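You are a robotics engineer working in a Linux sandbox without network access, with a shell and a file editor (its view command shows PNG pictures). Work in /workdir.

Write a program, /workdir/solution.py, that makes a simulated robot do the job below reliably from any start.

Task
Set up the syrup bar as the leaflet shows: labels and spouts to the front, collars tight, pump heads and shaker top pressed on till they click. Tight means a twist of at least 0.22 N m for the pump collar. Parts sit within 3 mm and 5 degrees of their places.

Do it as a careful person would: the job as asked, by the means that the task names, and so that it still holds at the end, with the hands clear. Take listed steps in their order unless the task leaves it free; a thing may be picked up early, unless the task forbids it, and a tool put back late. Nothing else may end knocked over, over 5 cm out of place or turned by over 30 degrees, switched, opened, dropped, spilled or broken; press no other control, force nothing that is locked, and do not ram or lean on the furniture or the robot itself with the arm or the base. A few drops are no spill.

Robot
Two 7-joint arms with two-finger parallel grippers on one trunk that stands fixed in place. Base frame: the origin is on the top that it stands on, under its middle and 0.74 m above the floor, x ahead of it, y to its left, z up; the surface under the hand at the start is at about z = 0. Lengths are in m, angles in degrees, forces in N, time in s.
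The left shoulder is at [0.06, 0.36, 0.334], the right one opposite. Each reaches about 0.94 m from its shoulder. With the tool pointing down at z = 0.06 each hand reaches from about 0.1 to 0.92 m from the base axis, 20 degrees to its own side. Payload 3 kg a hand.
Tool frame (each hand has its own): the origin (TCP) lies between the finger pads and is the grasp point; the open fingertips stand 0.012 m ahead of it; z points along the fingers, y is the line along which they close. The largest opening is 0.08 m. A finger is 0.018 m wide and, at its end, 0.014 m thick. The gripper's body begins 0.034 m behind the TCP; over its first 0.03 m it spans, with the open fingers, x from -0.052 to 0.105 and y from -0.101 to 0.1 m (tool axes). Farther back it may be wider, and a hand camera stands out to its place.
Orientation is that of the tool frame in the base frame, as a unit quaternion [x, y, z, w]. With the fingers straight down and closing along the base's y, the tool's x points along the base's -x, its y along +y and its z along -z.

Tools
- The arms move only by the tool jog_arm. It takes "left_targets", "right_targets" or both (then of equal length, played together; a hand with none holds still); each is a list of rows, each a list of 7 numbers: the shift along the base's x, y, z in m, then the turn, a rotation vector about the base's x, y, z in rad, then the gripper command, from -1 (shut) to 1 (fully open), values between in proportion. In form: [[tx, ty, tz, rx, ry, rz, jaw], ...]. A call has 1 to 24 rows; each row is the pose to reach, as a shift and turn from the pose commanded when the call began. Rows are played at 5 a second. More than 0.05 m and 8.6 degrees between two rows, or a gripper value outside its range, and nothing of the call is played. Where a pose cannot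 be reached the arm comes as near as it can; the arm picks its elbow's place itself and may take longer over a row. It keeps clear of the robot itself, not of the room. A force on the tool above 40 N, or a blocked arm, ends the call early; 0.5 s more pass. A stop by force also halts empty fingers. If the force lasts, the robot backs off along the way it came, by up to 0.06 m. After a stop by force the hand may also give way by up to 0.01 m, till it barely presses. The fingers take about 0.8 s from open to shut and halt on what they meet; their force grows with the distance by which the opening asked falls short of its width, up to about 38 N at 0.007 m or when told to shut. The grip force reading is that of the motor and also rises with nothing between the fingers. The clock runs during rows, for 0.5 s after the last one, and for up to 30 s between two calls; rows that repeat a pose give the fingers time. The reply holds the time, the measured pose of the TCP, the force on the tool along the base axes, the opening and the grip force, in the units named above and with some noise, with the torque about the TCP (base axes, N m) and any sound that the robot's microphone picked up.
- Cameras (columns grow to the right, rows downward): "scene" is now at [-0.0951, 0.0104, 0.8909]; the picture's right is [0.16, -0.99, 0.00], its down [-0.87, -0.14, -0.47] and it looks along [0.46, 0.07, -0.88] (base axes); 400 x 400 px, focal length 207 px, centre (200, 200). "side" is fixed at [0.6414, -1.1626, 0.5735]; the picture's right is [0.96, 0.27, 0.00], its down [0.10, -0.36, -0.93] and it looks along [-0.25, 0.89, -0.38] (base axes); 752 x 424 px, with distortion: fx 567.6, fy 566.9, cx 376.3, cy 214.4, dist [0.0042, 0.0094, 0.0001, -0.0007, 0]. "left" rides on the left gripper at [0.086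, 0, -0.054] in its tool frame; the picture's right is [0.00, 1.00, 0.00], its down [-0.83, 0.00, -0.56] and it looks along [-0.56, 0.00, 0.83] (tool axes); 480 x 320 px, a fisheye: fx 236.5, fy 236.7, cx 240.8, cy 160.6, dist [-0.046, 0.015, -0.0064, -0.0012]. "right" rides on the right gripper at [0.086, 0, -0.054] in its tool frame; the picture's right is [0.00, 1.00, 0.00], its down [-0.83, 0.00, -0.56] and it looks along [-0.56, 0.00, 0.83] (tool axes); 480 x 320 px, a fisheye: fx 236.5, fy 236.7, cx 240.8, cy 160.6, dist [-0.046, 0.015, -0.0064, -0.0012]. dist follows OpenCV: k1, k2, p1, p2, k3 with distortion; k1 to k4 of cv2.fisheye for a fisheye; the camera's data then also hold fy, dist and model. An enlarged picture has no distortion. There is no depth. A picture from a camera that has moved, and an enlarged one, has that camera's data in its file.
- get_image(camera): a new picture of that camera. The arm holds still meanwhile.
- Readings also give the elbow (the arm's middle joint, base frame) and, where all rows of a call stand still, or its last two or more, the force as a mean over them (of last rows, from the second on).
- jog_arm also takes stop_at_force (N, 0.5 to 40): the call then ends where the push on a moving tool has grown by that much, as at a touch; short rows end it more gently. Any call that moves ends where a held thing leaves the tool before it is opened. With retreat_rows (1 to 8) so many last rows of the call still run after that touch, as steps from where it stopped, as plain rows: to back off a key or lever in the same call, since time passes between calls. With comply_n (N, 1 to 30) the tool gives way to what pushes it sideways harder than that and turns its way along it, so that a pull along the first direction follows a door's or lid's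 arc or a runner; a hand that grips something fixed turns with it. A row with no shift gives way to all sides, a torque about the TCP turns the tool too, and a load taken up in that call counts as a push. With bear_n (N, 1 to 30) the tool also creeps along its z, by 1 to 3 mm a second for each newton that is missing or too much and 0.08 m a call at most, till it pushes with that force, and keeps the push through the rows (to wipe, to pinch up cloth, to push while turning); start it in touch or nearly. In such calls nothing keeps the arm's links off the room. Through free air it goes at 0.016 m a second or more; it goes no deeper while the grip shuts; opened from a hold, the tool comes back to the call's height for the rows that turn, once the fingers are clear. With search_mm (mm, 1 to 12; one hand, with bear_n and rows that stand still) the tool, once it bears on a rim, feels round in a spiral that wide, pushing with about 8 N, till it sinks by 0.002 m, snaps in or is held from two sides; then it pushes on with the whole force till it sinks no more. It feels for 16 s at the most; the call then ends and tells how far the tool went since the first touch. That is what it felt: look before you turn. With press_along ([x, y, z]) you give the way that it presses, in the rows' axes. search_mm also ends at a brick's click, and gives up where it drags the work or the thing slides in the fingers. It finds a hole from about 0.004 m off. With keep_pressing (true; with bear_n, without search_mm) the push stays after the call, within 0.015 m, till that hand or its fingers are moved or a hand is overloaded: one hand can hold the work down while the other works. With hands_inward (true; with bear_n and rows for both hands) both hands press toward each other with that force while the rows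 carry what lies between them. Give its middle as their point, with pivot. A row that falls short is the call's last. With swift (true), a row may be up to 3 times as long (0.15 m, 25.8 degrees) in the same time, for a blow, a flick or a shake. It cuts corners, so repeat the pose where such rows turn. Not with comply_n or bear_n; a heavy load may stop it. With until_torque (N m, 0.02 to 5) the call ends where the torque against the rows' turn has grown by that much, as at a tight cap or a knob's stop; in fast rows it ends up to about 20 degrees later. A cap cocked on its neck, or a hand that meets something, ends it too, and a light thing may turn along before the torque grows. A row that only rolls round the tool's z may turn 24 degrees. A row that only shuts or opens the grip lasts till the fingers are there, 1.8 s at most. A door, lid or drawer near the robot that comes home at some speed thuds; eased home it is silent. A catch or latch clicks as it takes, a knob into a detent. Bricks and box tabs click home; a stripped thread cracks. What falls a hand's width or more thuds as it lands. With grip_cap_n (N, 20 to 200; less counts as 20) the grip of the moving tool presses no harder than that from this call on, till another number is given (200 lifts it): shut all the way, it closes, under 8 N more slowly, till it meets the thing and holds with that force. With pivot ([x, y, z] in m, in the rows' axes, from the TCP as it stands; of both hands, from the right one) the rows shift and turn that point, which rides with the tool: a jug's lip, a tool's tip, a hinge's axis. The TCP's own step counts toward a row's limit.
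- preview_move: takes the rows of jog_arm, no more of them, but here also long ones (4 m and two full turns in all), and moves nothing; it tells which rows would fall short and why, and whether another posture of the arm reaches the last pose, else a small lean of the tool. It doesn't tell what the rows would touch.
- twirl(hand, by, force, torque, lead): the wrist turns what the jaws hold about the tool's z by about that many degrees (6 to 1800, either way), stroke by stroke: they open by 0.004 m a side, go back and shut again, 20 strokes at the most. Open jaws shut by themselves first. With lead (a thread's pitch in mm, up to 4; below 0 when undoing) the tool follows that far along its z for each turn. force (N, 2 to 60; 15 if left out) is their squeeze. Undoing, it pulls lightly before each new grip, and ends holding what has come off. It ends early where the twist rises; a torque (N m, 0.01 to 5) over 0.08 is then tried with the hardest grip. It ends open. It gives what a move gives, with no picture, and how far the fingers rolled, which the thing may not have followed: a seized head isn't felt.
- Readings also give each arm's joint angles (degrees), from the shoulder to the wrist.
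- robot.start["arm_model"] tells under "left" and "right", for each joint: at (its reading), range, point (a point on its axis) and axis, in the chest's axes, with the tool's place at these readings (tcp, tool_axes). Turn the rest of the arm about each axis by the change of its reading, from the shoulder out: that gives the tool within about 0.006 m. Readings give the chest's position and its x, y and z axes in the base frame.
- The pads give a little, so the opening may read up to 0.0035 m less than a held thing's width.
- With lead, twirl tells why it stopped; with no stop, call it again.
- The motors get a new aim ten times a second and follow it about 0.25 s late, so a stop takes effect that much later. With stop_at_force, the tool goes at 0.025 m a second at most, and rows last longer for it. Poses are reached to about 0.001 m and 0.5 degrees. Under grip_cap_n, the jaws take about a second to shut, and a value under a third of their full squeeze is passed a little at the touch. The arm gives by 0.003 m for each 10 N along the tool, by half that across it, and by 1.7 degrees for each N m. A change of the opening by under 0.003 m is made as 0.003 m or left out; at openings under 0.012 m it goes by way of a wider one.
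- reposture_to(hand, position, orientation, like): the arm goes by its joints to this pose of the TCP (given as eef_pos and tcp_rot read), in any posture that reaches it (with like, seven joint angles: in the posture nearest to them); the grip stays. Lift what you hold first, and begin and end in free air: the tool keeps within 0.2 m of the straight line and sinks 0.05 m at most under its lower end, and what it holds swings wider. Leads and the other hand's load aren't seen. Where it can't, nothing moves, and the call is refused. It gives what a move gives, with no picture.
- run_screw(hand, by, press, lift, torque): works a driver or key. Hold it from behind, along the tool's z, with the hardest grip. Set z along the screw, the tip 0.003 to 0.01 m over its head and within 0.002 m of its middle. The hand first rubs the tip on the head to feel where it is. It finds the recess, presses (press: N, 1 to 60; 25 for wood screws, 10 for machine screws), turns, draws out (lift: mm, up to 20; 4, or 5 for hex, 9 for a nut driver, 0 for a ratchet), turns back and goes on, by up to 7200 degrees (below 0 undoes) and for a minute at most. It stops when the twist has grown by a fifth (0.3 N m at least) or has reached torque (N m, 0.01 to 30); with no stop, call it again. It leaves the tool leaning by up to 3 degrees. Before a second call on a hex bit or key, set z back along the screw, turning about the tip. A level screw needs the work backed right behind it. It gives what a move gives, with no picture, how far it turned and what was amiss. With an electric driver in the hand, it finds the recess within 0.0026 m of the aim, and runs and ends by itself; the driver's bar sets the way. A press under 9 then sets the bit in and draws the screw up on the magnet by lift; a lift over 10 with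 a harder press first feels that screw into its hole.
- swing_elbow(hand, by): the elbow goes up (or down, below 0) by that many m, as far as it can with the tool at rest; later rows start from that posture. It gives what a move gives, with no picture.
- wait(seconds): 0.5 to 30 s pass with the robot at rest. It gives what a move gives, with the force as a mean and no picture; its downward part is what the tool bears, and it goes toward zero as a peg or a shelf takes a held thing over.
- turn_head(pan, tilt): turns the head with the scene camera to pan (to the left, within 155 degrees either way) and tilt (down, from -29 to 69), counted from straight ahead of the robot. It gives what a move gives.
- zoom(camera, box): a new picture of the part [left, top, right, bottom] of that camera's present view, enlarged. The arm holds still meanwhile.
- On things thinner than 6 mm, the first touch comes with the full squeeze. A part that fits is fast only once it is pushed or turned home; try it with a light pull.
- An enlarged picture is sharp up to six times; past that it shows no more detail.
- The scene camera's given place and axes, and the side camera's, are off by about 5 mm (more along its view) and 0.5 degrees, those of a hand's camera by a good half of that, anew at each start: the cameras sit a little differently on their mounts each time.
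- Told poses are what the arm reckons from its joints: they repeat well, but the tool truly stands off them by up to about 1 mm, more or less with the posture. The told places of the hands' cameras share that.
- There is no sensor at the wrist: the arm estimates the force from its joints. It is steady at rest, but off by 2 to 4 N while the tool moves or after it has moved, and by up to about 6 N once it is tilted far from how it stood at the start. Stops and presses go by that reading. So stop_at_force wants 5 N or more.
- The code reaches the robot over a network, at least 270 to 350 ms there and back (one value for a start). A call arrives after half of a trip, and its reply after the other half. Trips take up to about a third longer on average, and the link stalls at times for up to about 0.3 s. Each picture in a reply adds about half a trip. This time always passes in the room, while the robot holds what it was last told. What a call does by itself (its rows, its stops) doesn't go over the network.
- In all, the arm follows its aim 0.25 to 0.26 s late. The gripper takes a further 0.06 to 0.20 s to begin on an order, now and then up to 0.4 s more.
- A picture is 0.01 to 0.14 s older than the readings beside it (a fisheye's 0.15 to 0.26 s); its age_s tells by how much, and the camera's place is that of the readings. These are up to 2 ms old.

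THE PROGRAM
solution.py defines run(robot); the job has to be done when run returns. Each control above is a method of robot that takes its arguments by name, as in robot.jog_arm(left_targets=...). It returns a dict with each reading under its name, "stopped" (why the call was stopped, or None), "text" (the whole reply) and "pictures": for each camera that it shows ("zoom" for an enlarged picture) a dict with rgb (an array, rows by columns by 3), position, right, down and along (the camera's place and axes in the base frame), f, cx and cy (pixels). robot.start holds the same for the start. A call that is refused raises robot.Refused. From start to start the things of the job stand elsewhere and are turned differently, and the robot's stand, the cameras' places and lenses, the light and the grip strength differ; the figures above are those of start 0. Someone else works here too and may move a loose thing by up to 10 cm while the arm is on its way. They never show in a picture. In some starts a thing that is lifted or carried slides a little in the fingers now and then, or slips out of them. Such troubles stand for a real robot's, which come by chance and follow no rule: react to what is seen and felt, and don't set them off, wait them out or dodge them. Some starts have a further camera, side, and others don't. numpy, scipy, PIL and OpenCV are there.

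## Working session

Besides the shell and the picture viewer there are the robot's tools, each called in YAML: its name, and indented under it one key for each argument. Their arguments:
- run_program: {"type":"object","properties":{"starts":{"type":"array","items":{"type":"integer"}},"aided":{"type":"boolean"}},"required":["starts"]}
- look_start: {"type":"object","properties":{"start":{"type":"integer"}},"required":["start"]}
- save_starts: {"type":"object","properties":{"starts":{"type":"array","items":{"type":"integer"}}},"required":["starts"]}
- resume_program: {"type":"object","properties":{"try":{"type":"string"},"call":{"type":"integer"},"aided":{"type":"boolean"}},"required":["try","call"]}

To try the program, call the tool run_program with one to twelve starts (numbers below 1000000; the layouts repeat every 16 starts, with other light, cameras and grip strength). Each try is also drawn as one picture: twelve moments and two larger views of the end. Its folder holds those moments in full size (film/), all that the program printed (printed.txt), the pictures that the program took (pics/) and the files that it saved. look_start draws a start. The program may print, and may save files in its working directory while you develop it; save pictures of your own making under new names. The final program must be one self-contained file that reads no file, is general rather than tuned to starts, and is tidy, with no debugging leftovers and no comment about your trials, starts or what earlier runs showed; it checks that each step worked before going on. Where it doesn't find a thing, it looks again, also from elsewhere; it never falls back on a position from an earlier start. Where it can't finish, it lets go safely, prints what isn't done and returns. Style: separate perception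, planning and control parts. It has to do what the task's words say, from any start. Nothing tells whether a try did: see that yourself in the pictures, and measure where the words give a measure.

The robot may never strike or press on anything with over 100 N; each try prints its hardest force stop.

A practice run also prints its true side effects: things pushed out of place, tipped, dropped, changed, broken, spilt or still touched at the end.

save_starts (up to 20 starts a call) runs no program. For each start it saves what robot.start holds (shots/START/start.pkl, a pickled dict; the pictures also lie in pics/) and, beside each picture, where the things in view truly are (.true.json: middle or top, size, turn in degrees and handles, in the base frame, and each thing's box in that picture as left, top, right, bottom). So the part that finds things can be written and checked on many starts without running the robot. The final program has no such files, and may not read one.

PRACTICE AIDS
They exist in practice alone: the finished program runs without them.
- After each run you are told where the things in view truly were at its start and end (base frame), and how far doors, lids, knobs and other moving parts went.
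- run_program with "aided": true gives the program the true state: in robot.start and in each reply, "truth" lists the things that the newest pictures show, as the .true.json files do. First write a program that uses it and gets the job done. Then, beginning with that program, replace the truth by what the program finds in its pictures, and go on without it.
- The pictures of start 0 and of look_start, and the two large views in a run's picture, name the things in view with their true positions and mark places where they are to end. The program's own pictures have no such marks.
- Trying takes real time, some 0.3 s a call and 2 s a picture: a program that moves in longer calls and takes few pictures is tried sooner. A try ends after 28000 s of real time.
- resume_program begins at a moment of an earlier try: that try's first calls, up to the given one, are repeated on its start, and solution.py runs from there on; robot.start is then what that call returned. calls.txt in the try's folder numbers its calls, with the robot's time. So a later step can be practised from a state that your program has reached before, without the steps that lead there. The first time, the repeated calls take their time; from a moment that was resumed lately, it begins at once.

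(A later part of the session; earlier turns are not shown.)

```bash
cd /workdir; cat dev/p3b_grasp.py dev/p4_move.py
```

```text
# ======================================================================================================
# Planning, part 2: the room, the places of the parts, and which hand takes what and how
# ======================================================================================================

STANDOFF = 0.07
SPINS = np.arange(0, 360, 30) * DEG
TILTS = np.array([0, -15, 15, -30, 30, -45]) * DEG
PARKS = {hand: [np.array([swing, -10, 0, -50, 0, 60, 0]) * DEG for swing in swings]
         for hand, swings in (("left", (-25, -30, 15)), ("right", (0, 30, -15)))}


@dataclass(eq=False)
class Thing:
    """`signs` tells for the faces of a flask seen so far how much each looks like its label."""
    shape: Shape
    pose: np.ndarray
    signs: dict = field(default_factory=dict)
    placed: bool = False


class Room:
    """The table's area between the walls, the things on it, and the height up to which unknown things may stand."""

    def __init__(self):
        self.area, self.things, self.unknown_height = WHOLE_AREA.copy(), [], 0.0

    def bulk(self, without=()):
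        return [solid for thing in self.things if thing not in without for solid in moved(thing.shape.bulk, thing.pose)]

    def blockers(self, without=()):
        return [solid for thing in self.things if thing not in without for solid in moved(thing.shape.opaque, thing.pose)]

    def solids(self, without=()):
        far, left = self.area[:, 1]
        return [box((-1, 2), (-2, 2), (-1, self.unknown_height)), box((far, 2), (-2, 2), (-1, 3)),
                box((-1, 2), (left, 2), (-1, 3))] + self.bulk(without)

    def all(self, shape):
        return [thing for thing in self.things if thing.shape is shape]


@dataclass(eq=False)
class Site:
    """The place of a part: `seat` in the frame of the part at the site `base`. It meets that part `entry` above its
    seat, and both are measured with it held at each of the heights `looks`."""
    name: str
    shape: Shape
    base: "Site" = None
    seat: tuple = (0, 0, 0)
    entry: float = 0.0
    looks: tuple = ()
    thing: Thing = None

    @property
    def stand(self):
        return self.base.stand if self.base else self.thing

    @property
    def pose(self):
        return upright(*apply(self.base.thing.pose, self.seat), yaw_of(self.stand.pose))


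def leaflet_steps(stand):
    """The sites in the order of the leaflet."""
    base = Site("stand", STAND, thing=stand)
    trough = Site("drip trough", TROUGH, base, (TROUGH_X, TROUGH_Y, FLOOR_Z), 0.006, (0.035, 0.01))
    flasks = [Site(shape.name, shape, base, (x, POCKET_Y, FLOOR_Z), 0.028, (0.058, 0.033)) for shape, x in zip(FLASKS, POCKET_X)]
    pumps = [Site(f"pump of the {flask.name}", PUMP, flask, (0, 0, 0.019), 0.028, (0.145, 0.048)) for flask in flasks]
    collars = [Site(f"collar of the {pump.base.name}", COLLAR, pump, (0, 0, 0.1025), 0.029, (0.088,)) for pump in pumps]
    heads = [Site(f"head of the {pump.base.name}", HEAD, pump, (0, 0, 0.145), 0.011, (0.045,)) for pump in pumps]
    shaker = Site("sprinkle shaker", SHAKER, base, (RING_X, POCKET_Y, FLOOR_Z), 0.02, (0.05,))
    return [trough, *flasks, *pumps, *collars, *heads, shaker, Site("shaker top", TOP, shaker, (0, 0, 0.0535), 0.014, (0.05,))]


@dataclass
class Hold:
    """How a shape is gripped. The fingertips reach down to `floor` in its frame, at `y`, where it is `width` wide.
    The hand may have any of the `headings` on it, and it is the same after any of the turns `spins`. It is clear
    of its old place after rising by `lift`, and may lean by `max_lean` on its way."""
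    floor: float
    width: float
    opening: float
    headings: tuple = (0.0,)
    spins: tuple = tuple(SPINS)
    y: float = 0.0
    lift: float = 0.04
    max_lean: float = 30 * DEG

    @property
    def round(self):
        return len(self.spins) > 2

    def grips(self, tilt):
        """Poses of the tool in the thing's frame."""
        height = self.floor + 0.012 * np.cos(tilt) + 0.009 * abs(np.sin(tilt))
        return [tool_pose((0, self.y, height), heading, tilt) for heading in self.headings]


HOLDS = {
    TROUGH: Hold(0.008, 0.0015, 0.018, (0.0, np.pi), (0.0, np.pi), y=-0.0192, lift=0.06),
    PUMP: Hold(0.1195, 0.012, 0.03, lift=0.14),
    COLLAR: Hold(0.01, 0.0368, 0.054),
    HEAD: Hold(0.002, 0.028, 0.046, (np.pi / 2, -np.pi / 2), (0.0,)),
    SHAKER: Hold(0.042, 0.044, 0.062, max_lean=12 * DEG),
    TOP: Hold(0.002, 0.0464, 0.064),
    **{flask: Hold(0.116, 0.028, 0.05, tuple(SPINS), (0.0,), lift=0.06, max_lean=10 * DEG) for flask in FLASKS}}


def load_balls(shape, held):
    """Balls on the tool that cover a shape held at this pose in the tool's frame."""
    rows = []
    for solid in moved(shape.bulk, held):
        half = np.add(solid.half, (solid.radius, solid.radius, 0))
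        axis = half.argmax()
        radius = max(0.008, solid.radius if solid.radius and axis == 2 else np.linalg.norm(np.delete(half, axis)))
        end = max(0.0, half[axis] - 0.6 * radius)
        rows += [(8, *apply(solid.frame, along * np.eye(3)[axis]), radius) for along in np.linspace(-end, end, int(1.5 * end / radius) + 2)]
    return np.array(rows)


def view_pose(point, heading, tilt, distance):
    """The tool pose from which the hand camera looks straight at the point."""
    tool = tool_pose((0, 0, 0), heading, tilt)
    return shifted(tool, point - apply(tool @ CAMERA_ON_TOOL, distance * UP))


@dataclass
class Reach:
    """A hand goes along `path` from `posture`, while the other arm rests at `park`."""
    cost: float
    hand: str
    path: list
    posture: np.ndarray
    park: np.ndarray


class Planner:
    """Chooses hands, grips and postures. `body` tells how the arms stand now; reaches like the `failed` ones are shunned."""

    def __init__(self, body, room):
        self.body, self.room, self.failed = body, room, []

    def space(self, hand, other_posture, without=(), **load):
        arms = self.body.arms
        return Space(arms[hand], self.room.solids(without), arms[OTHER[hand]], other_posture, **load)

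    def reaches(self, hand, paths, opening=0.08, without=(), near=None):
        """The ways of going along any of the paths, the best first."""
        near = self.body.posture(hand) if near is None else near
        crowded = apart(paths[0][0], self.body.arms[OTHER[hand]].base) < 0.35
        found = []
        for rank, park in enumerate(PARKS[OTHER[hand]][:3 if crowded else 1]):
            space = self.space(hand, park, without, opening=opening)
            for path in paths:
                handicap = 0.5 * (rank > 0) + 3 * sum(old.hand == hand and np.abs(old.path[0] - path[0]).max() < 0.1 for old in self.failed)
                found += [Reach(cost + handicap, hand, path, q, park) for cost, q in space.best_postures(path, near)[:2]]
            if any(reach.cost < 3 for reach in found):
                break
        return sorted(found, key=lambda reach: reach.cost)

    def change_cost(self, hand):
        """What it costs to use this hand if the other one has to be parked first."""
        return 0.8 * (not any(self.body.is_at(OTHER[hand], park) for park in PARKS[OTHER[hand]]))

    def views(self, point, headings, distance, hands=HANDS, without=(), tilts=TILTS[:4]):
        """Reaches from which a hand camera has a free view of the point, the best first."""
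        found, blockers = [], self.room.blockers(without)
        for tilt in tilts:
            if any(reach.cost < 1.5 + 3 * abs(tilt) for reach in found):
                continue
            tools = [view_pose(point, heading, tilt, distance) for heading in headings]
            paths = [[T] for T in tools if not hidden(point[None], (T @ CAMERA_ON_TOOL)[:3, 3], blockers)[0]]
            for hand in hands if paths else ():
                for reach in self.reaches(hand, paths):
                    shadow = arm_shadow(self.body.arms[hand], reach.posture, 5) + arm_shadow(self.body.arms[OTHER[hand]], reach.park)
                    if not hidden(point[None], (reach.path[0] @ CAMERA_ON_TOOL)[:3, 3], shadow)[0]:
                        found.append(replace(reach, cost=reach.cost + 3 * abs(tilt) + self.change_cost(hand)))
        return sorted(found, key=lambda reach: reach.cost)

    def pickings(self, hand, thing, grip):
        hold = HOLDS[thing.shape]
        grasps = [thing.pose @ upright(0, 0, 0, spin) @ grip for spin in hold.spins]
        return self.reaches(hand, [[backed(T, STANDOFF), T, raised(T, hold.lift)] for T in grasps], hold.opening)

    def placings(self, hand, thing, grip, targets, height, near=None):
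        hold = HOLDS[thing.shape]
        grasps = [target @ grip for target in targets]
        without = [thing] + (self.room.all(PUMP) if thing.shape is COLLAR else [])
        return self.reaches(hand, [[raised(T, height), T, backed(T, STANDOFF)] for T in grasps], hold.opening, without, near)

    def transfer(self, thing, targets, height, tilts=TILTS):
        """The best (grip, pickings) for taking the thing to one of the target poses, or None."""
        best, least = None, np.inf
        for tilt in tilts:
            for hand in sorted(HANDS, key=self.change_cost):
                for grip in HOLDS[thing.shape].grips(tilt):
                    handicap = 4 * abs(tilt) + self.change_cost(hand)
                    picks = self.pickings(hand, thing, grip) if handicap + 0.5 < least else []
                    if picks and handicap + picks[0].cost < least:
                        places = self.placings(hand, thing, grip, targets, height, picks[0].posture)
                        if places and handicap + picks[0].cost + places[0].cost < least:
                            best, least = (grip, picks), handicap + picks[0].cost + places[0].cost
        return best

    def free_spots(self, thing):
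        """Upright poses on the bare table between the arms where the thing has room, the roomiest first."""
        points = lattice(np.arange(0.18, 0.56, 0.02), np.arange(-0.34, 0.35, 0.02), [0.01])
        points = points[points[:, 1] < self.room.area[1, 1] - 0.16]
        bases = [cylinder(0.2, (0, 0.3), *arm.base[:2, 3]) for arm in self.body.arms.values()]
        room = distances(self.room.bulk([thing]) + bases, points).min(1) - thing.shape.radius
        merit = np.minimum(room, 0.07) - 0.06 * np.linalg.norm(points[:, :2] - (0.3, 0), axis=1)
        spots = []
        for k in np.argsort(-merit):
            if room[k] > 0.02 and all(np.linalg.norm(points[k, :2] - spot[:2, 3]) > 0.07 for spot in spots):
                spots.append(upright(*points[k, :2]))
        return spots


# ======================================================================================================
# Control, part 1: moves and pictures
# ======================================================================================================

class Refusal(Trouble):
    """The robot would not make a move, and stands as it stood."""


class Body:
    """The arms and grippers, with their latest readings, and the poses and openings last asked of them."""

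    def __init__(self, robot):
        self.robot, self.readings = robot, robot.start
        self.arms = {hand: Arm(hand, robot.start["arm_model"][hand]) for hand in HANDS}
        self.jaws = {hand: 0.08 for hand in HANDS}
        self.aims = {hand: self.tool(hand) for hand in HANDS}

    def call(self, name, **arguments):
        try:
            reply = getattr(self.robot, name)(**arguments)
        except self.robot.Refused as refusal:
            raise Refusal(f"{name} was refused: {refusal}") from None
        if "left_eef_pos" in reply:
            self.readings = reply
        return reply

    def tool(self, hand):
        return pose(self.readings[hand + "_eef_pos"], Rotation.from_quat(self.readings[hand + "_tcp_rot"]).as_matrix())

    def posture(self, hand):
        return self.arms[hand].from_readings(self.readings[hand + "_joint angles"])

    def is_at(self, hand, posture):
        return (np.abs(self.posture(hand) - posture).max() < 15 * DEG
                and np.abs(self.tool(hand) - self.arms[hand].tool(posture)).max() < 0.02)

    def width(self, hand):
        return self.readings[hand + "_width"]

    def jog(self, hand, steps, **options):
        """Plays rows of shifts and turns, with the jaws as they were last told."""
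        rows = [[*map(float, step), self.jaws[hand] / 0.04 - 1] for step in steps]
        reply = self.call("jog_arm", **{hand + "_targets": rows}, **options)
        aim, last = self.aims[hand], np.array(rows[-1])
        aim = pose(aim[:3, 3] + last[:3], Rotation.from_rotvec(last[3:6]).as_matrix() @ aim[:3, :3])
        strayed = reply["stopped"] or "bear_n" in options or np.linalg.norm(aim[:3, 3] - self.tool(hand)[:3, 3]) > 0.003
        self.aims[hand] = self.tool(hand) if strayed else aim
        return reply

    def move(self, hand, T, stride=0.02, **options):
        """Goes straight to T in rows no longer than `stride`. Returns whether it got there unhindered."""
        aim = self.aims[hand]
        change = np.r_[T[:3, 3] - aim[:3, 3], rotation_between(aim, T)]
        count = min(24, int(max(np.linalg.norm(change[:3]) / stride, np.linalg.norm(change[3:]) / (7.7 * DEG))) + 1)
        reply = self.jog(hand, np.arange(1, count + 1)[:, None] / count * change, **options)
        return not reply["stopped"] and np.linalg.norm(T[:3, 3] - self.tool(hand)[:3, 3]) < 0.004

    def glide(self, hand, T, stride=0.02, **options):
        """Goes straight to T through what ought to be free air."""
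        if not self.move(hand, T, stride, **options):
            raise Trouble("the hand did not get through")

    def settle(self, hand, T, tolerance=0.0004, angle=0.5 * DEG):
        """Corrects what is left between the tool and T. The joints stick a little, so it goes by halves."""
        for _ in range(5):
            here = self.tool(hand)
            error = np.r_[T[:3, 3] - here[:3, 3], rotation_between(here, T)]
            if np.linalg.norm(error[:3] * [1, 1, 0.4]) < tolerance and np.linalg.norm(error[3:]) < angle:
                return
            self.jog(hand, [0.6 * error])

    def grip(self, hand, opening):
        self.jaws[hand] = opening
        self.jog(hand, np.zeros((1, 6)))

    def follow(self, hand, postures):
        arm = self.arms[hand]
        for q in postures:
            T = arm.tool(q)
            reply = self.call("reposture_to", hand=hand, position=T[:3, 3].tolist(), like=arm.to_readings(q).tolist(),
                              orientation=Rotation.from_matrix(T[:3, :3]).as_quat().tolist())
            self.aims[hand] = self.tool(hand) if reply["stopped"] else T
            if reply["stopped"]:
                raise Trouble(f"the arm stopped on its way: {reply['stopped']}")

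    def shadow(self, camera):
        """Solids that stand for the parts of the robot that may be in a camera's view."""
        solids = HEAD_POST[:2] + [solid for hand in HANDS
                                  for solid in arm_shadow(self.arms[hand], self.posture(hand), 5 if hand == camera else 8)]
        for side in (-1, 1) if camera in HANDS else ():
            inner = self.width(camera) / 2
            solids += moved([box(span(0, 0.0095), sorted((side * inner, side * (inner + 0.016))), (-0.009, 0.012)),
                             box(span(0, 0.0115), sorted((side * (inner + 0.002), side * (inner + 0.027))), (-0.04, -0.009))],
                            self.tool(camera))
        if camera in HANDS:
            solids.append(box(span(0, 0.02), span(0, 0.1), (-0.1, -0.034)).moved(self.tool(camera)))
        return solids


class Cameras:
    """Takes pictures, with what is known of the cameras' mounts and of what stands in their view."""

    def __init__(self, body, room):
        self.body, self.room = body, room
        self.mounts = {camera: np.eye(4) for camera in (*HANDS, "scene")}
        self.lenses = {camera: Picture(body.readings["pictures"][camera], camera) for camera in self.mounts}

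    def picture(self, data, camera, without=()):
        return Picture(data, camera, self.mounts[camera], self.body.shadow(camera) + self.room.blockers(without))

    def zoom(self, camera, low, high):
        return self.body.call("zoom", camera=camera, box=[int(v) for v in (*low, *high)])["pictures"]["zoom"]

    def overview(self):
        """The whole table in one picture, put together from enlarged tiles of the scene camera's view."""
        lens = self.lenses["scene"]
        side, middle = int(min(0.47 * lens.focal[0], lens.size[0] / 4)), lens.size // 2
        tiles = [[self.zoom("scene", middle + side * np.array([i, j]), middle + side * np.array([i + 1, j + 1]))
                  for i in range(-2, 2)] for j in (-1, 0)]
        rgb = np.vstack([np.hstack([tile["rgb"] for tile in row]) for row in tiles])
        return self.picture({**tiles[0][0], "rgb": rgb}, "scene")

    def closeup(self, hand, points, margin, without=()):
        """An enlarged picture from a hand's camera that shows the points and a margin round them."""
        lens = self.lenses[hand]
        lens.pose = self.body.tool(hand) @ CAMERA_ON_TOOL @ self.mounts[hand]
        uv = lens.project(points)
        pixels = margin * lens.focal[0] / np.linalg.norm(points - lens.eye, axis=1, keepdims=True)
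        low, high = (np.clip(corner, (70, 5), lens.size - (70, 5)) for corner in ((uv - pixels).min(0), (uv + pixels).max(0)))
        spare = np.maximum(60 - (high - low), 0) / 2
        return self.picture(self.zoom(hand, np.maximum(low - spare, 0), np.minimum(high + spare, lens.size)), hand, without)
```

```bash
cd /workdir; cat dev/p5_job.py; cat dev/devtail.py dev/x1.py dev/build.py
```

```text
# ======================================================================================================
# Control, part 2: getting about, and looking for things
# ======================================================================================================

INVENTORY = {RACK: 1, **{flask: 1 for flask in FLASKS}, SHAKER: 1, TROUGH: 1, COLLAR: 4, HEAD: 4, TOP: 1}
SURE, DOUBTFUL, PRINTED = 0.75, 0.42, 0.22


class Mover:
    """Takes the hands about the room, with what they carry."""

    def __init__(self, body, planner):
        self.body, self.planner = body, planner
        self.loads = {hand: None for hand in HANDS}

    def way(self, hand, goal):
        body, load = self.body, {}
        if self.loads[hand]:
            thing, held = self.loads[hand]
            load = dict(without=[thing], load=load_balls(thing.shape, held), max_lean=HOLDS[thing.shape].max_lean)
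        return self.planner.space(hand, body.posture(OTHER[hand]), opening=body.width(hand), **load).way(body.posture(hand), goal)

    def travel(self, hand, goal):
        """Returns whether the arm got to the posture."""
        way = [] if self.body.is_at(hand, goal) else self.way(hand, goal)
        try:
            self.body.follow(hand, way or [])
        except Refusal:
            return False
        return way is not None

    def park(self, hand):
        if not any(self.travel(hand, posture) for posture in PARKS[hand]):
            raise Trouble(f"there is no way to park the {hand} arm")

    def park_both(self):
        for hand in sorted(HANDS, key=lambda hand: self.body.tool(hand)[2, 3]):
            self.park(hand)

    def go(self, reaches):
        """Goes to the start of the first of these reaches that there is a way to, and returns it."""
        for reach in reaches[:8]:
            if self.travel(OTHER[reach.hand], reach.park) and self.travel(reach.hand, reach.posture):
                return reach
            self.planner.failed.append(reach)
        raise Trouble("there is no way to get there")


class Scout:
    """Finds the things, and keeps their poses in the room up to date."""

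    def __init__(self, body, room, planner, mover):
        self.body, self.room, self.planner, self.mover = body, room, planner, mover
        self.cameras = Cameras(body, room)
        self.doubts = []
        self.ground = lattice(np.arange(0.04, 0.72, 0.03), np.arange(-0.8, 0.82, 0.03), [0.01])
        self.unseen = np.ones(len(self.ground), bool)

    def explore(self):
        """Learns the room and the cameras' mounts, and finds all parts. Returns the stand."""
        body, room = self.body, self.room
        extent = body.arms["left"].balls(np.array([body.posture("left"), PARKS["left"][0]]), ARM_BALLS)[..., 1] + ARM_BALLS[:, 4]
        room.area[1, 1], room.unknown_height = extent.max() + 0.03, 0.27
        body.call("turn_head", pan=0, tilt=62)
        self.mover.park_both()
        picture = self.cameras.overview()
        self.find_furniture(picture)
        stand = self.find_stand(picture)
        room.unknown_height = 0.17
        for hand in HANDS:
            self.calibrate_hand(hand, stand)
        self.mover.park_both()
        picture = self.cameras.overview()
        picture.blockers = body.shadow("scene")
        seen = locate(STAND, stand.pose, picture, 0.025, 1 * DEG, UNCALIBRATED)
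        self.cameras.mounts["scene"] = calibrate(STAND, [picture], [seen.pose], known=stand.pose)[1]
        room.things = [stand]
        self.find_furniture(picture)
        picture.blockers += room.blockers()
        self.take_stock(picture, room.area)
        self.search(INVENTORY)
        room.unknown_height = 0.0
        return stand

    def find_furniture(self, picture):
        self.room.area = table_edges(picture, table_colour(picture, np.array([[0.1, 0.5], [-0.45, 0.4]])))
        self.room.things.append(Thing(LEAFLET, spot_leaflet(picture, self.room.area).pose))

    def find_stand(self, picture):
        sightings = spot(STAND, picture, self.room.area, 1, self.room.bulk(), UNCALIBRATED)
        if not sightings or sightings[0][0] < DOUBTFUL:
            raise Trouble("the stand is not to be seen")
        T = sightings[0][1]
        self.room.things.append(Thing(STAND, upright(*T[:2, 3], 0, yaw_of(T))))
        return self.room.things[-1]

    def calibrate_hand(self, hand, stand):
        """Learns a hand camera's mount from two opposite views of the stand, between which only the wrist turns."""
        above, axis = stand.pose[:3, 3] + 0.2 * UP, yaw_of(stand.pose)
        paths = [[tool_pose(above, first + way * angle) for angle in (0, np.pi / 2, np.pi)]
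                 for first in axis + np.radians([0, 180, 20, 160, 200, 340]) for way in (1, -1)]
        path = self.mover.go(self.planner.reaches(hand, paths)).path
        pictures, fits = [], []
        for turns in ([], path[1:]):
            for T in turns:
                self.body.glide(hand, T)
            pictures.append(self.cameras.closeup(hand, apply(self.body.tool(hand), [[-0.06, 0, 0.18]]), 0.125, [stand]))
            guesses = [stand.pose] if fits or hand != HANDS[0] else [stand.pose, stand.pose @ upright(0, 0, 0, np.pi)]
            fits.append(max((locate(STAND, T, pictures[-1], 0.024, 1.5 * DEG, UNCALIBRATED) for T in guesses), key=lambda fit: fit.support))
            stand.pose = upright(*fits[-1].pose[:2, 3], 0, yaw_of(fits[-1].pose))
        fit, self.cameras.mounts[hand] = calibrate(STAND, pictures, [fit.pose for fit in fits])
        log('   calibrated', hand, [round(f.support, 2) for f in fits + [fit]], truth_error(STAND, fit.pose))
        stand.pose = fit.pose

    def lacking(self, shape):
        return INVENTORY[shape] - len(self.room.all(shape))

    def take_stock(self, picture, area):
        """Adds the things that are still lacking and that the picture shows within the area."""
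        for shape in filter(self.lacking, INVENTORY):
            for score, T in spot(shape, picture, area, self.lacking(shape), self.room.bulk()):
                if distances(self.room.bulk(), T[:3, 3] + 0.01 * UP).min() < min(shape.radius, 0.014):
                    continue
                if score > SURE and self.lacking(shape):
                    self.add(Thing(shape, T, label_signs(T, picture) if shape in FLASKS else {}))
                    picture.blockers += moved(shape.opaque, T)
                elif score > DOUBTFUL and picture.camera == "scene":
                    self.doubts.append((score, shape, T))
        inside = ((self.ground[:, :2] > area[:, 0]) & (self.ground[:, :2] < area[:, 1])).all(1)
        self.unseen &= ~(inside & picture.shows(picture.project(self.ground), 20) & ~hidden(self.ground, picture.eye, picture.blockers, -0.012))

    def add(self, thing):
        self.room.things.append(thing)
        if thing.shape is RACK:
            self.room.things += [Thing(PUMP, thing.pose @ upright(x, 0, 0.006)) for x in RACK_HOLES]

    def lookout(self, shapes):
        """The next point worth a close look: a doubtful sighting, else the middle of the largest patch not yet seen."""
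        self.doubts = sorted((doubt for doubt in self.doubts if self.lacking(doubt[1])), key=lambda doubt: doubt[0])
        if self.doubts:
            return self.doubts.pop()[2][:3, 3] + 0.02 * UP
        left = self.room.area[1, 1]
        bases = [cylinder(0.1, (0, 0.3), *arm.base[:2, 3]) for arm in self.body.arms.values()] + HEAD_POST[:1]
        points = self.ground[self.unseen & (np.abs(self.ground[:, 1] - left + 0.65) < 0.6) & (distances(self.room.bulk() + bases, self.ground).min(1) > 0.015)]
        if not len(points):
            return None
        worth = np.exp(-(np.linalg.norm(points[:, :2] - (0.25, left - 0.65), axis=1) / 0.45) ** 2)
        return points[((np.linalg.norm(points[:, None] - points, axis=-1) < 0.09) @ worth).argmax()]

    def search(self, shapes):
        """Looks about with the hand cameras till none of these shapes is lacking, or nothing is left to look at."""
        for _ in range(14):
            point = self.lookout(shapes) if any(map(self.lacking, shapes)) else None
            if point is None:
                return
            self.unseen &= np.linalg.norm(self.ground - point, axis=1) > 0.035
            views = self.planner.views(point, SPINS, 0.3)
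            if views:
                self.look_round(self.mover.go(views).hand, point)

    def look_round(self, hand, point, reach=0.12):
        area = np.column_stack([point[:2] - reach, np.minimum(point[:2] + reach, self.room.area[:, 1])])
        self.take_stock(self.cameras.closeup(hand, point[None], reach + 0.02), area)

    def measure(self, thing, picture, radius, swing):
        """Updates the thing's pose from the picture. Returns whether it is seen there."""
        fit = locate(thing.shape, thing.pose, picture, radius, swing)
        log('   measure', thing.shape.name, round(fit.support, 2), fit.count, 'moved', (fit.pose[:3, 3] - thing.pose[:3, 3]) * 1000, round(np.degrees(wrap(yaw_of(fit.pose) - yaw_of(thing.pose))), 2), truth_error(thing.shape, fit.pose))
        if fit.support < 0.3:
            return False
        measured = upright(*fit.pose[:2, 3], thing.pose[2, 3], yaw_of(fit.pose))
        if thing.shape is TROUGH and abs(picture.pose[:3, 0] @ thing.pose[:3, 0]) < 0.7:
            measured = measured @ upright((inverse(measured) @ thing.pose)[0, 3], 0)
        if thing.shape is STAND:
            for part in filter(lambda part: part.placed, self.room.things):
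                part.pose = measured @ inverse(thing.pose) @ part.pose
        thing.pose = measured
        if thing.shape in FLASKS:
            for quarter, sign in label_signs(measured, picture).items():
                thing.signs[quarter] = max(sign, thing.signs.get(quarter, 0))
        return True

    def inspect(self, hand, thing, radius=0.012, swing=6 * DEG):
        """Measures a thing in a close-up of its own."""
        points = apply(thing.pose, np.vstack(thing.shape.creases)[:, :3])
        if not self.measure(thing, self.cameras.closeup(hand, points, radius + 0.004, [thing]), radius, swing):
            raise Trouble(f"the {thing.shape.name} is not where it was")

    def look_across(self, trough, hand):
        """Measures the trough from its side, where both its ends show."""
        headings = yaw_of(trough.pose) + np.radians([90, -90, 70, 110, -70, -110])
        self.inspect(self.mover.go(self.planner.views(trough.pose[:3, 3], headings, 0.24, [hand], [trough])).hand, trough)

    def read_label(self, flask):
        """Looks at a flask till the face with its label is known, and makes that face its front."""
        for _ in range(4):
            unseen = [quarter for quarter in range(4) if quarter not in flask.signs]
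            printed = [quarter for quarter, sign in flask.signs.items() if sign > PRINTED]
            if printed or len(unseen) == 1:
                front = max(printed, key=flask.signs.get) if printed else unseen[0]
                flask.pose = flask.pose @ upright(0, 0, 0, front * np.pi / 2)
                flask.signs = {(quarter - front) % 4: sign for quarter, sign in flask.signs.items()}
                return
            if not unseen:
                flask.signs = {}
                continue
            toward = [yaw_of(flask.pose) + (quarter + 1) * np.pi / 2 for quarter in unseen]
            point, views = flask.pose[:3, 3] + 0.06 * UP, []
            for wanted in (2, 1):
                headings = [h for h in yaw_of(flask.pose) + np.arange(8) * np.pi / 4 if (np.cos(h - np.array(toward)) > 0.5).sum() >= wanted]
                views += [replace(view, cost=view.cost - 2 * wanted) for view in self.planner.views(point, headings, 0.25, HANDS, [flask], (10 * DEG, 0.0, 25 * DEG))]
            self.inspect(self.mover.go(sorted(views, key=lambda view: view.cost)).hand, flask)
        raise Trouble(f"the label of the {flask.shape.name} is not to be seen")


# ======================================================================================================
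# Control, part 3: the job
# ======================================================================================================

class Job:
    def __init__(self, robot):
        self.body, self.room = Body(robot), Room()
        self.planner = Planner(self.body, self.room)
        self.mover = Mover(self.body, self.planner)
        self.scout = Scout(self.body, self.room, self.planner, self.mover)
        self.sites = []

    def pick(self, thing, grip, picks):
        """Takes the thing and lifts it. Returns the hand."""
        body, hold = self.body, HOLDS[thing.shape]
        hand, planned = picks[0].hand, thing.pose
        if thing.shape is TROUGH:
            self.scout.look_across(thing, hand)
        reach = self.mover.go(picks)
        body.grip(hand, hold.opening)

        def grasp():
            if hold.round:
                return shifted(reach.path[1], thing.pose[:3, 3] - planned[:3, 3])
            return thing.pose @ inverse(planned) @ reach.path[1]

        self.scout.inspect(hand, thing)
        body.glide(hand, backed(grasp(), STANDOFF - 0.02))
        body.glide(hand, grasp(), stop_at_force=10)
        self.scout.inspect(hand, thing, 0.003, 2 * DEG)
        body.settle(hand, grasp(), 0.0006)
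        held = inverse(body.tool(hand)) @ thing.pose
        if thing.shape is TROUGH and held[0, 0] * grip[0, 0] < 0:
            held = held @ upright(0, 0, 0, np.pi)
        body.grip(hand, 0.0)
        if abs(body.width(hand) - hold.width + 0.001) > 0.004:
            raise Trouble(f"the {thing.shape.name} is not in the hand")
        self.mover.loads[hand] = thing, held
        body.glide(hand, raised(body.aims[hand], hold.lift), 0.015)
        return hand

    def targets(self, site):
        return [site.pose @ upright(0, 0, 0, spin) for spin in (SPINS if HOLDS[site.shape].round else [0.0])]

    def aim(self, hand, site):
        """Measures the held part and its site. Returns the tool pose that seats it."""
        body, (thing, held), base = self.body, self.mover.loads[hand], site.base.thing
        thing.pose = body.tool(hand) @ held
        own = apply(thing.pose, np.vstack(thing.shape.creases)[:, :3])
        there = apply(base.pose, np.vstack(base.shape.creases)[:, :3])
        there = there[np.linalg.norm(there - site.pose[:3, 3], axis=1) < (0.16 if base.shape is not PUMP else 0.06)]
        picture = self.scout.cameras.closeup(hand, np.vstack([own, there]), 0.008, [thing, base])
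        blockers = list(picture.blockers)
        fit = locate_in_hand(thing.shape, thing.pose, body.tool(hand), picture)
        change = inverse(body.tool(hand)) @ fit.pose @ inverse(held)
        log('   in hand', round(fit.support, 2), fit.count, change[:3, 3] * 1000, np.degrees(Rotation.from_matrix(change[:3, :3]).as_rotvec()), truth_error(thing.shape, fit.pose))
        if fit.support < 0.25:
            raise Trouble(f"the {thing.shape.name} is not seen in the hand")
        thing.pose, held = fit.pose, inverse(body.tool(hand)) @ fit.pose
        self.mover.loads[hand] = thing, held
        picture.blockers = blockers + moved(thing.shape.bulk + thing.shape.opaque, thing.pose)
        if not self.scout.measure(base, picture, 0.005, 1 * DEG if base.shape is STAND else 4 * DEG):
            raise Trouble(f"the {base.shape.name} is not where it was")
        target = site.pose
        if HOLDS[thing.shape].round:
            target = upright(*target[:3, 3], yaw_of(thing.pose))
        return target @ inverse(held)

    def bring(self, hand, site):
        """Brings the held part to just above its site. Returns the tool pose that seats it."""
        thing, held = self.mover.loads[hand]
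        self.mover.go(self.planner.placings(hand, thing, inverse(held), self.targets(site), site.looks[0]))
        for height, lower in zip(site.looks, site.looks[1:] + (site.entry + 0.003,)):
            seated = self.aim(hand, site)
            self.body.glide(hand, raised(seated, height))
            self.body.glide(hand, raised(seated, lower), stop_at_force=8)
        self.body.settle(hand, raised(seated, lower), 0.0004, 0.2 * DEG if thing.shape is TROUGH else 0.6 * DEG)
        return seated

    def insert(self, hand, site, seated):
        body = self.body
        left = lambda: body.tool(hand)[2, 3] - seated[2, 3]
        body.move(hand, shifted(body.aims[hand], -(left() + 0.003) * UP), 0.002, stop_at_force=7)
        log('   left', round(left() * 1000, 1), (body.tool(hand)[:2, 3] - seated[:2, 3]) * 1000)
        if left() > 0.0015:
            body.jog(hand, np.zeros((3, 6)), bear_n=10, press_along=[0, 0, -1])
            log('   left', round(left() * 1000, 1), (body.tool(hand)[:2, 3] - seated[:2, 3]) * 1000)
        if left() > site.entry - 0.004:
            body.jog(hand, np.zeros((3, 6)), bear_n=12, search_mm=4, press_along=[0, 0, -1])
            log('   left', round(left() * 1000, 1), (body.tool(hand)[:2, 3] - seated[:2, 3]) * 1000)

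    def release(self, hand):
        thing, held = self.mover.loads[hand]
        self.body.grip(hand, HOLDS[thing.shape].opening)
        self.mover.loads[hand] = None
        self.body.glide(hand, backed(self.body.tool(hand), STANDOFF))

    def fetch(self, site):
        loose = [thing for thing in self.room.all(site.shape) if not thing.placed]
        thing = min(loose, key=lambda thing: apart(thing.pose, site.pose))
        if thing.shape in FLASKS:
            self.scout.read_label(thing)
        plan = self.planner.transfer(thing, self.targets(site), site.looks[0], TILTS[:1] if thing.shape is COLLAR else TILTS)
        if plan is None:
            raise Trouble("no plan")
        return thing, self.pick(thing, *plan)

    def fill(self, site):
        log('==', site.name)
        thing, hand = self.fetch(site)
        seated = self.bring(hand, site)
        self.insert(hand, site, seated)
        self.release(hand)
        site.thing, thing.pose, thing.placed = thing, site.pose, True
        self.scout.inspect(hand, thing, 0.004)


def run(robot):
    job = Job(robot)
    job.sites = leaflet_steps(job.scout.explore())
    for site in job.sites:
        job.fill(site)


# ---- development logger ----
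import time as _time, pickle as _pickle, traceback as _tb
_LOG = open('log.txt', 'w'); _T0 = _time.time(); _PICS = []
np.set_printoptions(precision=2, suppress=True, linewidth=250)
def log(*a): print(*a, file=_LOG, flush=True)
class _Spy:
    def __init__(s, robot): s.robot = robot; s.start = robot.start; s.Refused = robot.Refused; s.n = 0; s.last = robot.start; s.truth = []
    def __getattr__(s, name):
        def call(**k):
            s.n += 1
            kk = {a: (round(b, 3) if isinstance(b, float) else b) for a, b in k.items() if a not in ('left_targets', 'right_targets', 'position', 'orientation', 'like', 'hand')}
            try: r = getattr(s.robot, name)(**k)
            except s.robot.Refused as e:
                log(f'#{s.n}', name, kk, 'REFUSED', e, k.get('hand'), np.round(k.get('position', 0), 3).tolist(), np.round(k.get('like', 0), 1).tolist()); raise
            if 'truth' in r: s.truth = r['truth']
            if name in ('zoom', 'get_image'):
                pic = list(r['pictures'].values())[0]
                _PICS.append(dict(n=s.n, camera=k['camera'], kind=name, position=pic['position'], cx=pic['cx'], truth=r.get('truth'),
                                  **{a: s.last[a] for a in ('left_eef_pos', 'left_tcp_rot', 'right_eef_pos', 'right_tcp_rot', 'left_width', 'right_width')}))
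                log(f'#{s.n}', name, kk); return r
            if 'left_eef_pos' in r: s.last = r
            h = 'left' if 'left_targets' in k or k.get('hand') == 'left' else 'right'
            extra = [l for l in r['text'].split('\n') if not l.startswith(('left_', 'right_', 'chest', 'head pan', 'time_s', 'left joints', 'right joints', 'stops so far'))]
            rows = k.get(h + '_targets')
            log(f'#{s.n}', name, kk or '', h[0], (f'd={(np.array(rows[-1][:3]) * 1000).round(1)} j={rows[-1][6]:.2f} n={len(rows)}' if rows else ''), 't', r.get('time_s'), 'p', r.get(h + '_eef_pos'), 'F', r.get(h + '_ft_force'), 'T', r.get(h + '_ft_torque'),
                'w', r.get(h + '_width'), r.get(h + '_grip_force'), f"q {r.get(h + '_joint angles')} dq {np.abs(np.array(r.get(h + '_joint angles')) - k['like']).max():.0f}" if name == 'reposture_to' else '', ' | '.join(extra))
            return r
        return call
def truth_error(shape, T):
    n = 'syrup stand' if shape is STAND else shape.name.replace(' flask', ' syrup flask')
    c = {STAND: (0, 0, .022), TROUGH: (0, 0, .01), PUMP: (0, 0, .078), COLLAR: (0, 0, .0085), HEAD: (0, -.0205, .0105), SHAKER: (0, 0, .034), TOP: (0, 0, .008)}.get(shape, (0, 0, .0675))
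    P = apply(T, c); L = [t for t in SPY.truth if t['name'] == n]
    if not L: return ''
    t = min(L, key=lambda t: np.linalg.norm(P - t['centre']))
    if np.linalg.norm(P - t['centre']) > .03: return ''
    return f"ERR {(P - t['centre']) * 1000} yaw {np.degrees(wrap(yaw_of(T) - t['yaw'] * DEG, shape.symmetry or 1e-6)):.1f} tilt {np.degrees(lean_of(T)):.1f}/{t['tilt']}"
def show_room(room):
    log('area', room.area.tolist())
    for t in room.things: log('  ', t.shape.name, t.pose[:3, 3] * 1000, round(np.degrees(yaw_of(t.pose))), {k: round(float(v), 2) for k, v in t.signs.items()} or '', truth_error(t.shape, t.pose))
_run = run if 'run' in globals() else None
def run(robot):
    global SPY, _START
    SPY = _Spy(robot); _START = dict(robot.start)
    try: (globals().get('experiment') or _run)(SPY)
    except Exception:
        log(_tb.format_exc()); print(_tb.format_exc()[-200:])
    finally:
        log('REAL', round(_time.time() - _T0), 'cpu', round(_time.process_time())); _pickle.dump(_PICS, open('pics.pkl', 'wb'))
_SHAPES = {s.name: s for s in [STAND, TROUGH, HEAD, TOP, RACK, LEAFLET, PUMP, COLLAR, SHAKER] + FLASKS}
def checkpoint(job, tag=''):
    th = job.room.things; ix = lambda t: None if t is None else th.index(t)
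    d = dict(things=[{**vars(t), 'shape': t.shape.name} for t in th], area=job.room.area, sites=[ix(s.thing) for s in job.sites], mounts=job.scout.cameras.mounts,
             jaws=job.body.jaws, aims=job.body.aims, loads={h: l and (ix(l[0]), l[1]) for h, l in job.mover.loads.items()}, unseen=job.scout.unseen, start=_START, last={k: v for k, v in job.body.readings.items() if k != 'pictures'})
    _pickle.dump(d, open(f'cp_{SPY.n}.pkl', 'wb')); log('CHECKPOINT', SPY.n, tag, 'cpu', round(_time.process_time()), 'real', round(_time.time() - _T0))
def restore(robot, path):
    global _START
    d = _pickle.load(open(path, 'rb')); robot.start = _START = d['start']; robot.n = int(path.split('_')[-1][:-4]); robot.last = d['last']
    job = Job(robot); job.body.readings = d['last']; job.body.jaws = d['jaws']; job.body.aims = d['aims']; job.room.area = d['area']; job.scout.cameras.mounts = d['mounts']; job.scout.unseen = d['unseen']
    for t in d['things']:
        job.room.things.append(Thing(_SHAPES[t['shape']], t['pose'])); vars(job.room.things[-1]).update({k: v for k, v in t.items() if k != 'shape'})
    th = job.room.things; job.sites = leaflet_steps(job.room.all(STAND)[0])
    for s, i in zip(job.sites, d['sites']): s.thing = None if i is None else th[i]
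    job.mover.loads = {h: l and (th[l[0]], l[1]) for h, l in d['loads'].items()}
    return job

def experiment(robot):
    job = Job(robot)
    job.sites = leaflet_steps(job.scout.explore())
    for c, m in job.scout.cameras.mounts.items(): log(c, m[:3, 3] * 1000, np.degrees(Rotation.from_matrix(m[:3, :3]).as_rotvec()))
    checkpoint(job)
    for site in job.sites[:9]:
        job.fill(site); checkpoint(job)
    site = job.sites[9]
    thing, hand = job.fetch(site); seated = job.bring(hand, site); checkpoint(job)
    job.insert(hand, site, seated); checkpoint(job)
    job.scout.cameras.closeup(hand, site.pose[None, :3, 3], 0.04)
import sys
# usage: build.py final | build.py part1 part2 ... (dev build with logger)
P='/workdir/dev/'
ALL=['p0_head','p1_shapes','p2a_fit','p2b_find','p3_plan','p3b_grasp','p4_move','p5_job']
args=sys.argv[1:]
if args==['final']: parts=ALL
elif args and args[0]=='dev': parts=ALL+['devtail']+args[1:]
else: parts=args
open('/workdir/solution.py','w').write(''.join(open(P+p+'.py').read() for p in parts))
```

View /workdir/start0/pics/000_side.png

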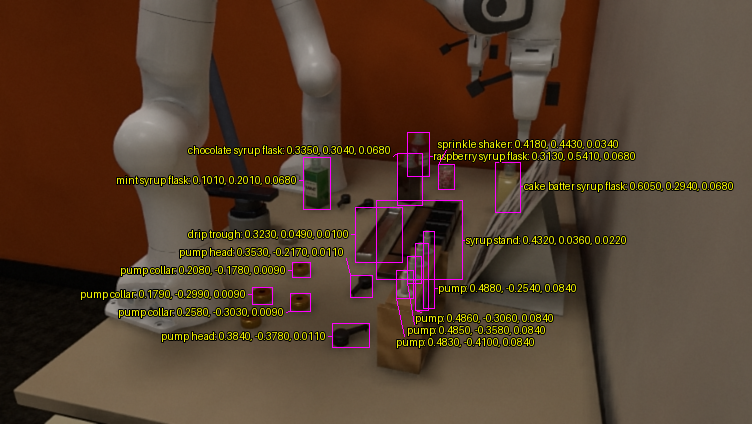

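```bash
cd /workdir; cat dev/lib.py dev/t9.py dev/lg dev/show.py; ls runs/013_start0; sed -n '/CHECKPOINT 127/,$p' runs/013_start0/log.txt | cut -c1-230 | head -20
```

```text
import numpy as np, cv2, json, pickle, glob
def load_pic(path):
    j=json.load(open(path[:-4]+'.json'))
    for k in ('position','right','down','along','dist'):
        if k in j: j[k]=np.array(j[k],float)
    j['rgb']=cv2.imread(path)[...,::-1].copy()
    return j
def proj(p,X):
    X=np.asarray(X,float); d=X-p['position']
    x=d@p['right']; y=d@p['down']; z=d@p['along']
    f=p['f']; fy=p.get('fy',f)
    if p.get('model')=='fisheye':
        r=np.hypot(x,y)+1e-12; th=np.arctan2(r,z); k=p['dist']; t2=th*th
        td=th*(1+t2*(k[0]+t2*(k[1]+t2*(k[2]+t2*k[3]))))
        return np.stack([p['cx']+f*td*x/r,p['cy']+fy*td*y/r],-1)
    return np.stack([p['cx']+f*x/z,p['cy']+fy*y/z],-1)
def ortho(p,z=0,xr=(-0.2,0.9),yr=(-0.8,0.95),res=0.003):
    xs=np.arange(xr[1],xr[0],-res); ys=np.arange(yr[1],yr[0],-res)
    X,Y=np.meshgrid(xs,ys,indexing='ij')
    uv=proj(p,np.stack([X,Y,np.full_like(X,z)],-1)).astype(np.float32)
    return cv2.remap(p['rgb'],uv[...,0]-.5,uv[...,1]-.5,cv2.INTER_LINEAR)
def truth(s):
    return json.load(open(f'/workdir/shots/{s%16}/pics/000_scene.true.json'))['things']
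def save(name,rgb): cv2.imwrite('/workdir/v/'+name,np.ascontiguousarray(rgb[...,::-1]))
def grid(ims,n):
    h=max(i.shape[0] for i in ims); w=max(i.shape[1] for i in ims)
    ims=[cv2.copyMakeBorder(i,0,h-i.shape[0],0,w-i.shape[1],cv2.BORDER_CONSTANT) for i in ims]
    while len(ims)%n: ims.append(np.zeros_like(ims[0]))
    return np.vstack([np.hstack(ims[i:i+n]) for i in range(0,len(ims),n)])
def run_pics(run):
    meta=pickle.load(open(f'/workdir/runs/{run}/pics.pkl','rb'))
    files=[f for f in sorted(glob.glob(f'/workdir/runs/{run}/pics/*.png'),key=lambda f:int(f.split('/')[-1].split('_')[0])) if not f.split('/')[-1].startswith('000_')]
    out=[]
    for m,f in zip(meta,files):
        p=load_pic(f); assert np.allclose(p['position'],m['position'],atol=1e-3),(f,m); p.update({k:v for k,v in m.items() if k not in p}); p['file']=f; out.append(p)
    return out
def bright(im,g=0.7): return (255*(np.clip(im/np.percentile(im,99.5),0,1))**g).astype(np.uint8)
def label(im,t): im=np.ascontiguousarray(im); cv2.putText(im,str(t),(4,16),0,0.55,(0,255,255),1); return im
def stitched(run):
    P=run_pics(run); t=P[2:10]; d=dict(t[0]); d['rgb']=np.vstack([np.hstack([p['rgb'] for p in t[4*j:4*j+4]]) for j in (0,1)]); return d,P
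import pickle,time
def log(*a): print(*a)
exec(''.join(open('/workdir/dev/'+p+'.py').read() for p in ['p0_head','p1_shapes','p2a_fit','p2b_find','p3_plan','p3b_grasp','p4_move','p5_job']))
np.set_printoptions(precision=3,suppress=True,linewidth=200)
class R: start=pickle.load(open('shots/0/start.pkl','rb'))
job=Job(R); job.room.unknown_height=.27; job.room.area[1,1]=.6
b=job.body; sp=job.planner.space('right',b.posture('left'))
q=b.posture('right')+np.linspace(0,1,9)[:,None]*(PARKS['right'][0]-b.posture('right'))
print(sp.clearances(q)); print(b.arms['right'].tool(q)[:,:3,3])
#!/bin/bash
# compact log view: lg RUN [from] [to]
sed -n "${2:-1},${3:-\$}p" /workdir/runs/$1/log.txt | grep -v "zoom {" | sed -E "s/reposture_to  /rep /; s/jog_arm /jog /; s/ q \[[^]]*\]//; s/ T \[[^]]*\]//; s/'//g; s/, / /g; s/\[ +/[/g; s/ +/ /g; s/stop_at_force: /F/" | cut -c1-${W:-230}
import sys; sys.path.insert(0,'/workdir/dev')
from lib import *
# show.py RUN n n n ... : pictures taken at these call numbers
P={p['n']:p for p in run_pics(sys.argv[1])}
save('a.png',grid([label(bright(P[int(n)]['rgb']),n) for n in sys.argv[2:]],3 if len(sys.argv)!=6 else 2))
calls.txt
cp_127.pkl
cp_42.pkl
cp_70.pkl
cp_99.pkl
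film
film.png
log.txt
pics
pics.pkl
printed.txt
solution.py
CHECKPOINT 127  cpu 52 real 143
== raspberry flask
#128 reposture_to  r  t 260.8 p [0.4547, 0.111, 0.3452] F [0.7, -0.8, -1.0] T [0.25, 0.17, -0.06] w 0.05 0.0 q [28.6, 11.1, 22.9, 103.5, -4.3, 65.1, -96.2] dq 0 
#129 reposture_to  r  t 264.0 p [0.4235, -0.3604, 0.8425] F [0.1, 1.6, -1.0] T [-0.03, 0.21, -0.14] w 0.05 0.0 q [3.2, -10.1, -2.2, 50.2, -0.8, 119.8, 0.7] dq 3 
#130 reposture_to  l  t 266.9 p [0.5264, 0.2742, 0.5277] F [-1.2, 0.4, 1.3] T [-0.09, -0.35, 0.15] w 0.05 0.1 q [42.1, 23.7, -57.5, 69.2, 34.9, 142.3, 67.9] dq 1 
#131 reposture_to  l  t 268.9 p [0.5053, 0.3606, 0.37] F [0.1, 0.2, 1.6] T [0.13, -0.18, 0.11] w 0.05 0.0 q [61.4, 41.4, -92.6, 103.7, 44.8, 127.3, 94.3] dq 2 
#132 reposture_to  l  t 271.3 p [0.3675, 0.5504, 0.2132] F [0.3, 0.1, -0.3] T [0.02, -0.04, -0.09] w 0.05 0.0 q [72.2, 80.1, -105.4, 154.0, 72.0, 87.8, 104.5] dq 2 
#133 zoom {'camera': 'left', 'box': [187, 96, 293, 237]}
   measure raspberry flask 0.63 247 moved [-1.09 -3.28 -0.05] 1.43 ERR [-0.52 -0.83 -0.56] yaw -0.4 tilt 0.0/0
#134 reposture_to  l  t 276.5 p [0.4599, 0.324, 0.3798] F [-0.3, 0.1, -0.5] T [0.09, -0.14, -0.12] w 0.05 0.0 q [94.5, 80.6, -124.5, 133.1, 58.4, 106.9, 73.5] dq 1 
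#135 reposture_to  l  t 278.6 p [0.3119, 0.5409, 0.1975] F [-0.5, -0.5, 0.1] T [0.24, -0.1, 0.02] w 0.05 0.1 q [79.1, 78.3, -106.9, 163.9, 70.9, 83.3, 28.1] dq 2 
#136 jog_arm  l d=[0. 0. 0.] j=0.25 n=1 t 279.6 p [0.3123, 0.5407, 0.1976] F [-0.5, -0.4, 0.1] T [0.23, -0.1, 0.02] w 0.05 0.1  
#137 zoom {'camera': 'left', 'box': [174, 53, 304, 206]}
   measure raspberry flask 0.72 234 moved [0.61 0.66 0.07] -0.24 ERR [ 0.05 -0.17 -0.44] yaw -0.6 tilt 0.0/0
#138 jog_arm  l d=[  0.6   0.7 -20. ] j=0.25 n=2 t 281.4 p [0.3126, 0.5407, 0.1779] F [-0.7, -0.4, -0.4] T [0.05, -0.17, -0.02] w 0.05 0.1  
#139 jog_arm {'stop_at_force': 10} l d=[  0.   0. -50.] j=0.25 n=3 t 284.2 p [0.3131, 0.5407, 0.1279] F [-1.0, 0.7, 0.6] T [-0.12, -0.2, 0.05] w 0.05 0.0  
#140 zoom {'camera': 'left', 'box': [160, 78, 313, 292]}
   measure raspberry flask 0.6 243 moved [-0.15  0.36  0.08] -0.18 ERR [-0.13  0.22 -0.43] yaw -0.8 tilt 0.0/0
#141 jog_arm  l d=[0. 0. 0.] j=-1.00 n=1 t 286.3 p [0.3131, 0.5403, 0.1283] F [0.2, 1.0, 0.6] T [-0.15, -0.14, -0.09] w 0.028 37.3  
#142 jog_arm  l d=[ 0.  0. 60.] j=-1.00 n=5 t 288.1 p [0.3128, 0.5406, 0.1887] F [-1.0, -0.8, -4.4] T [0.19, -0.21, -0.15] w 0.028 37.9  
```

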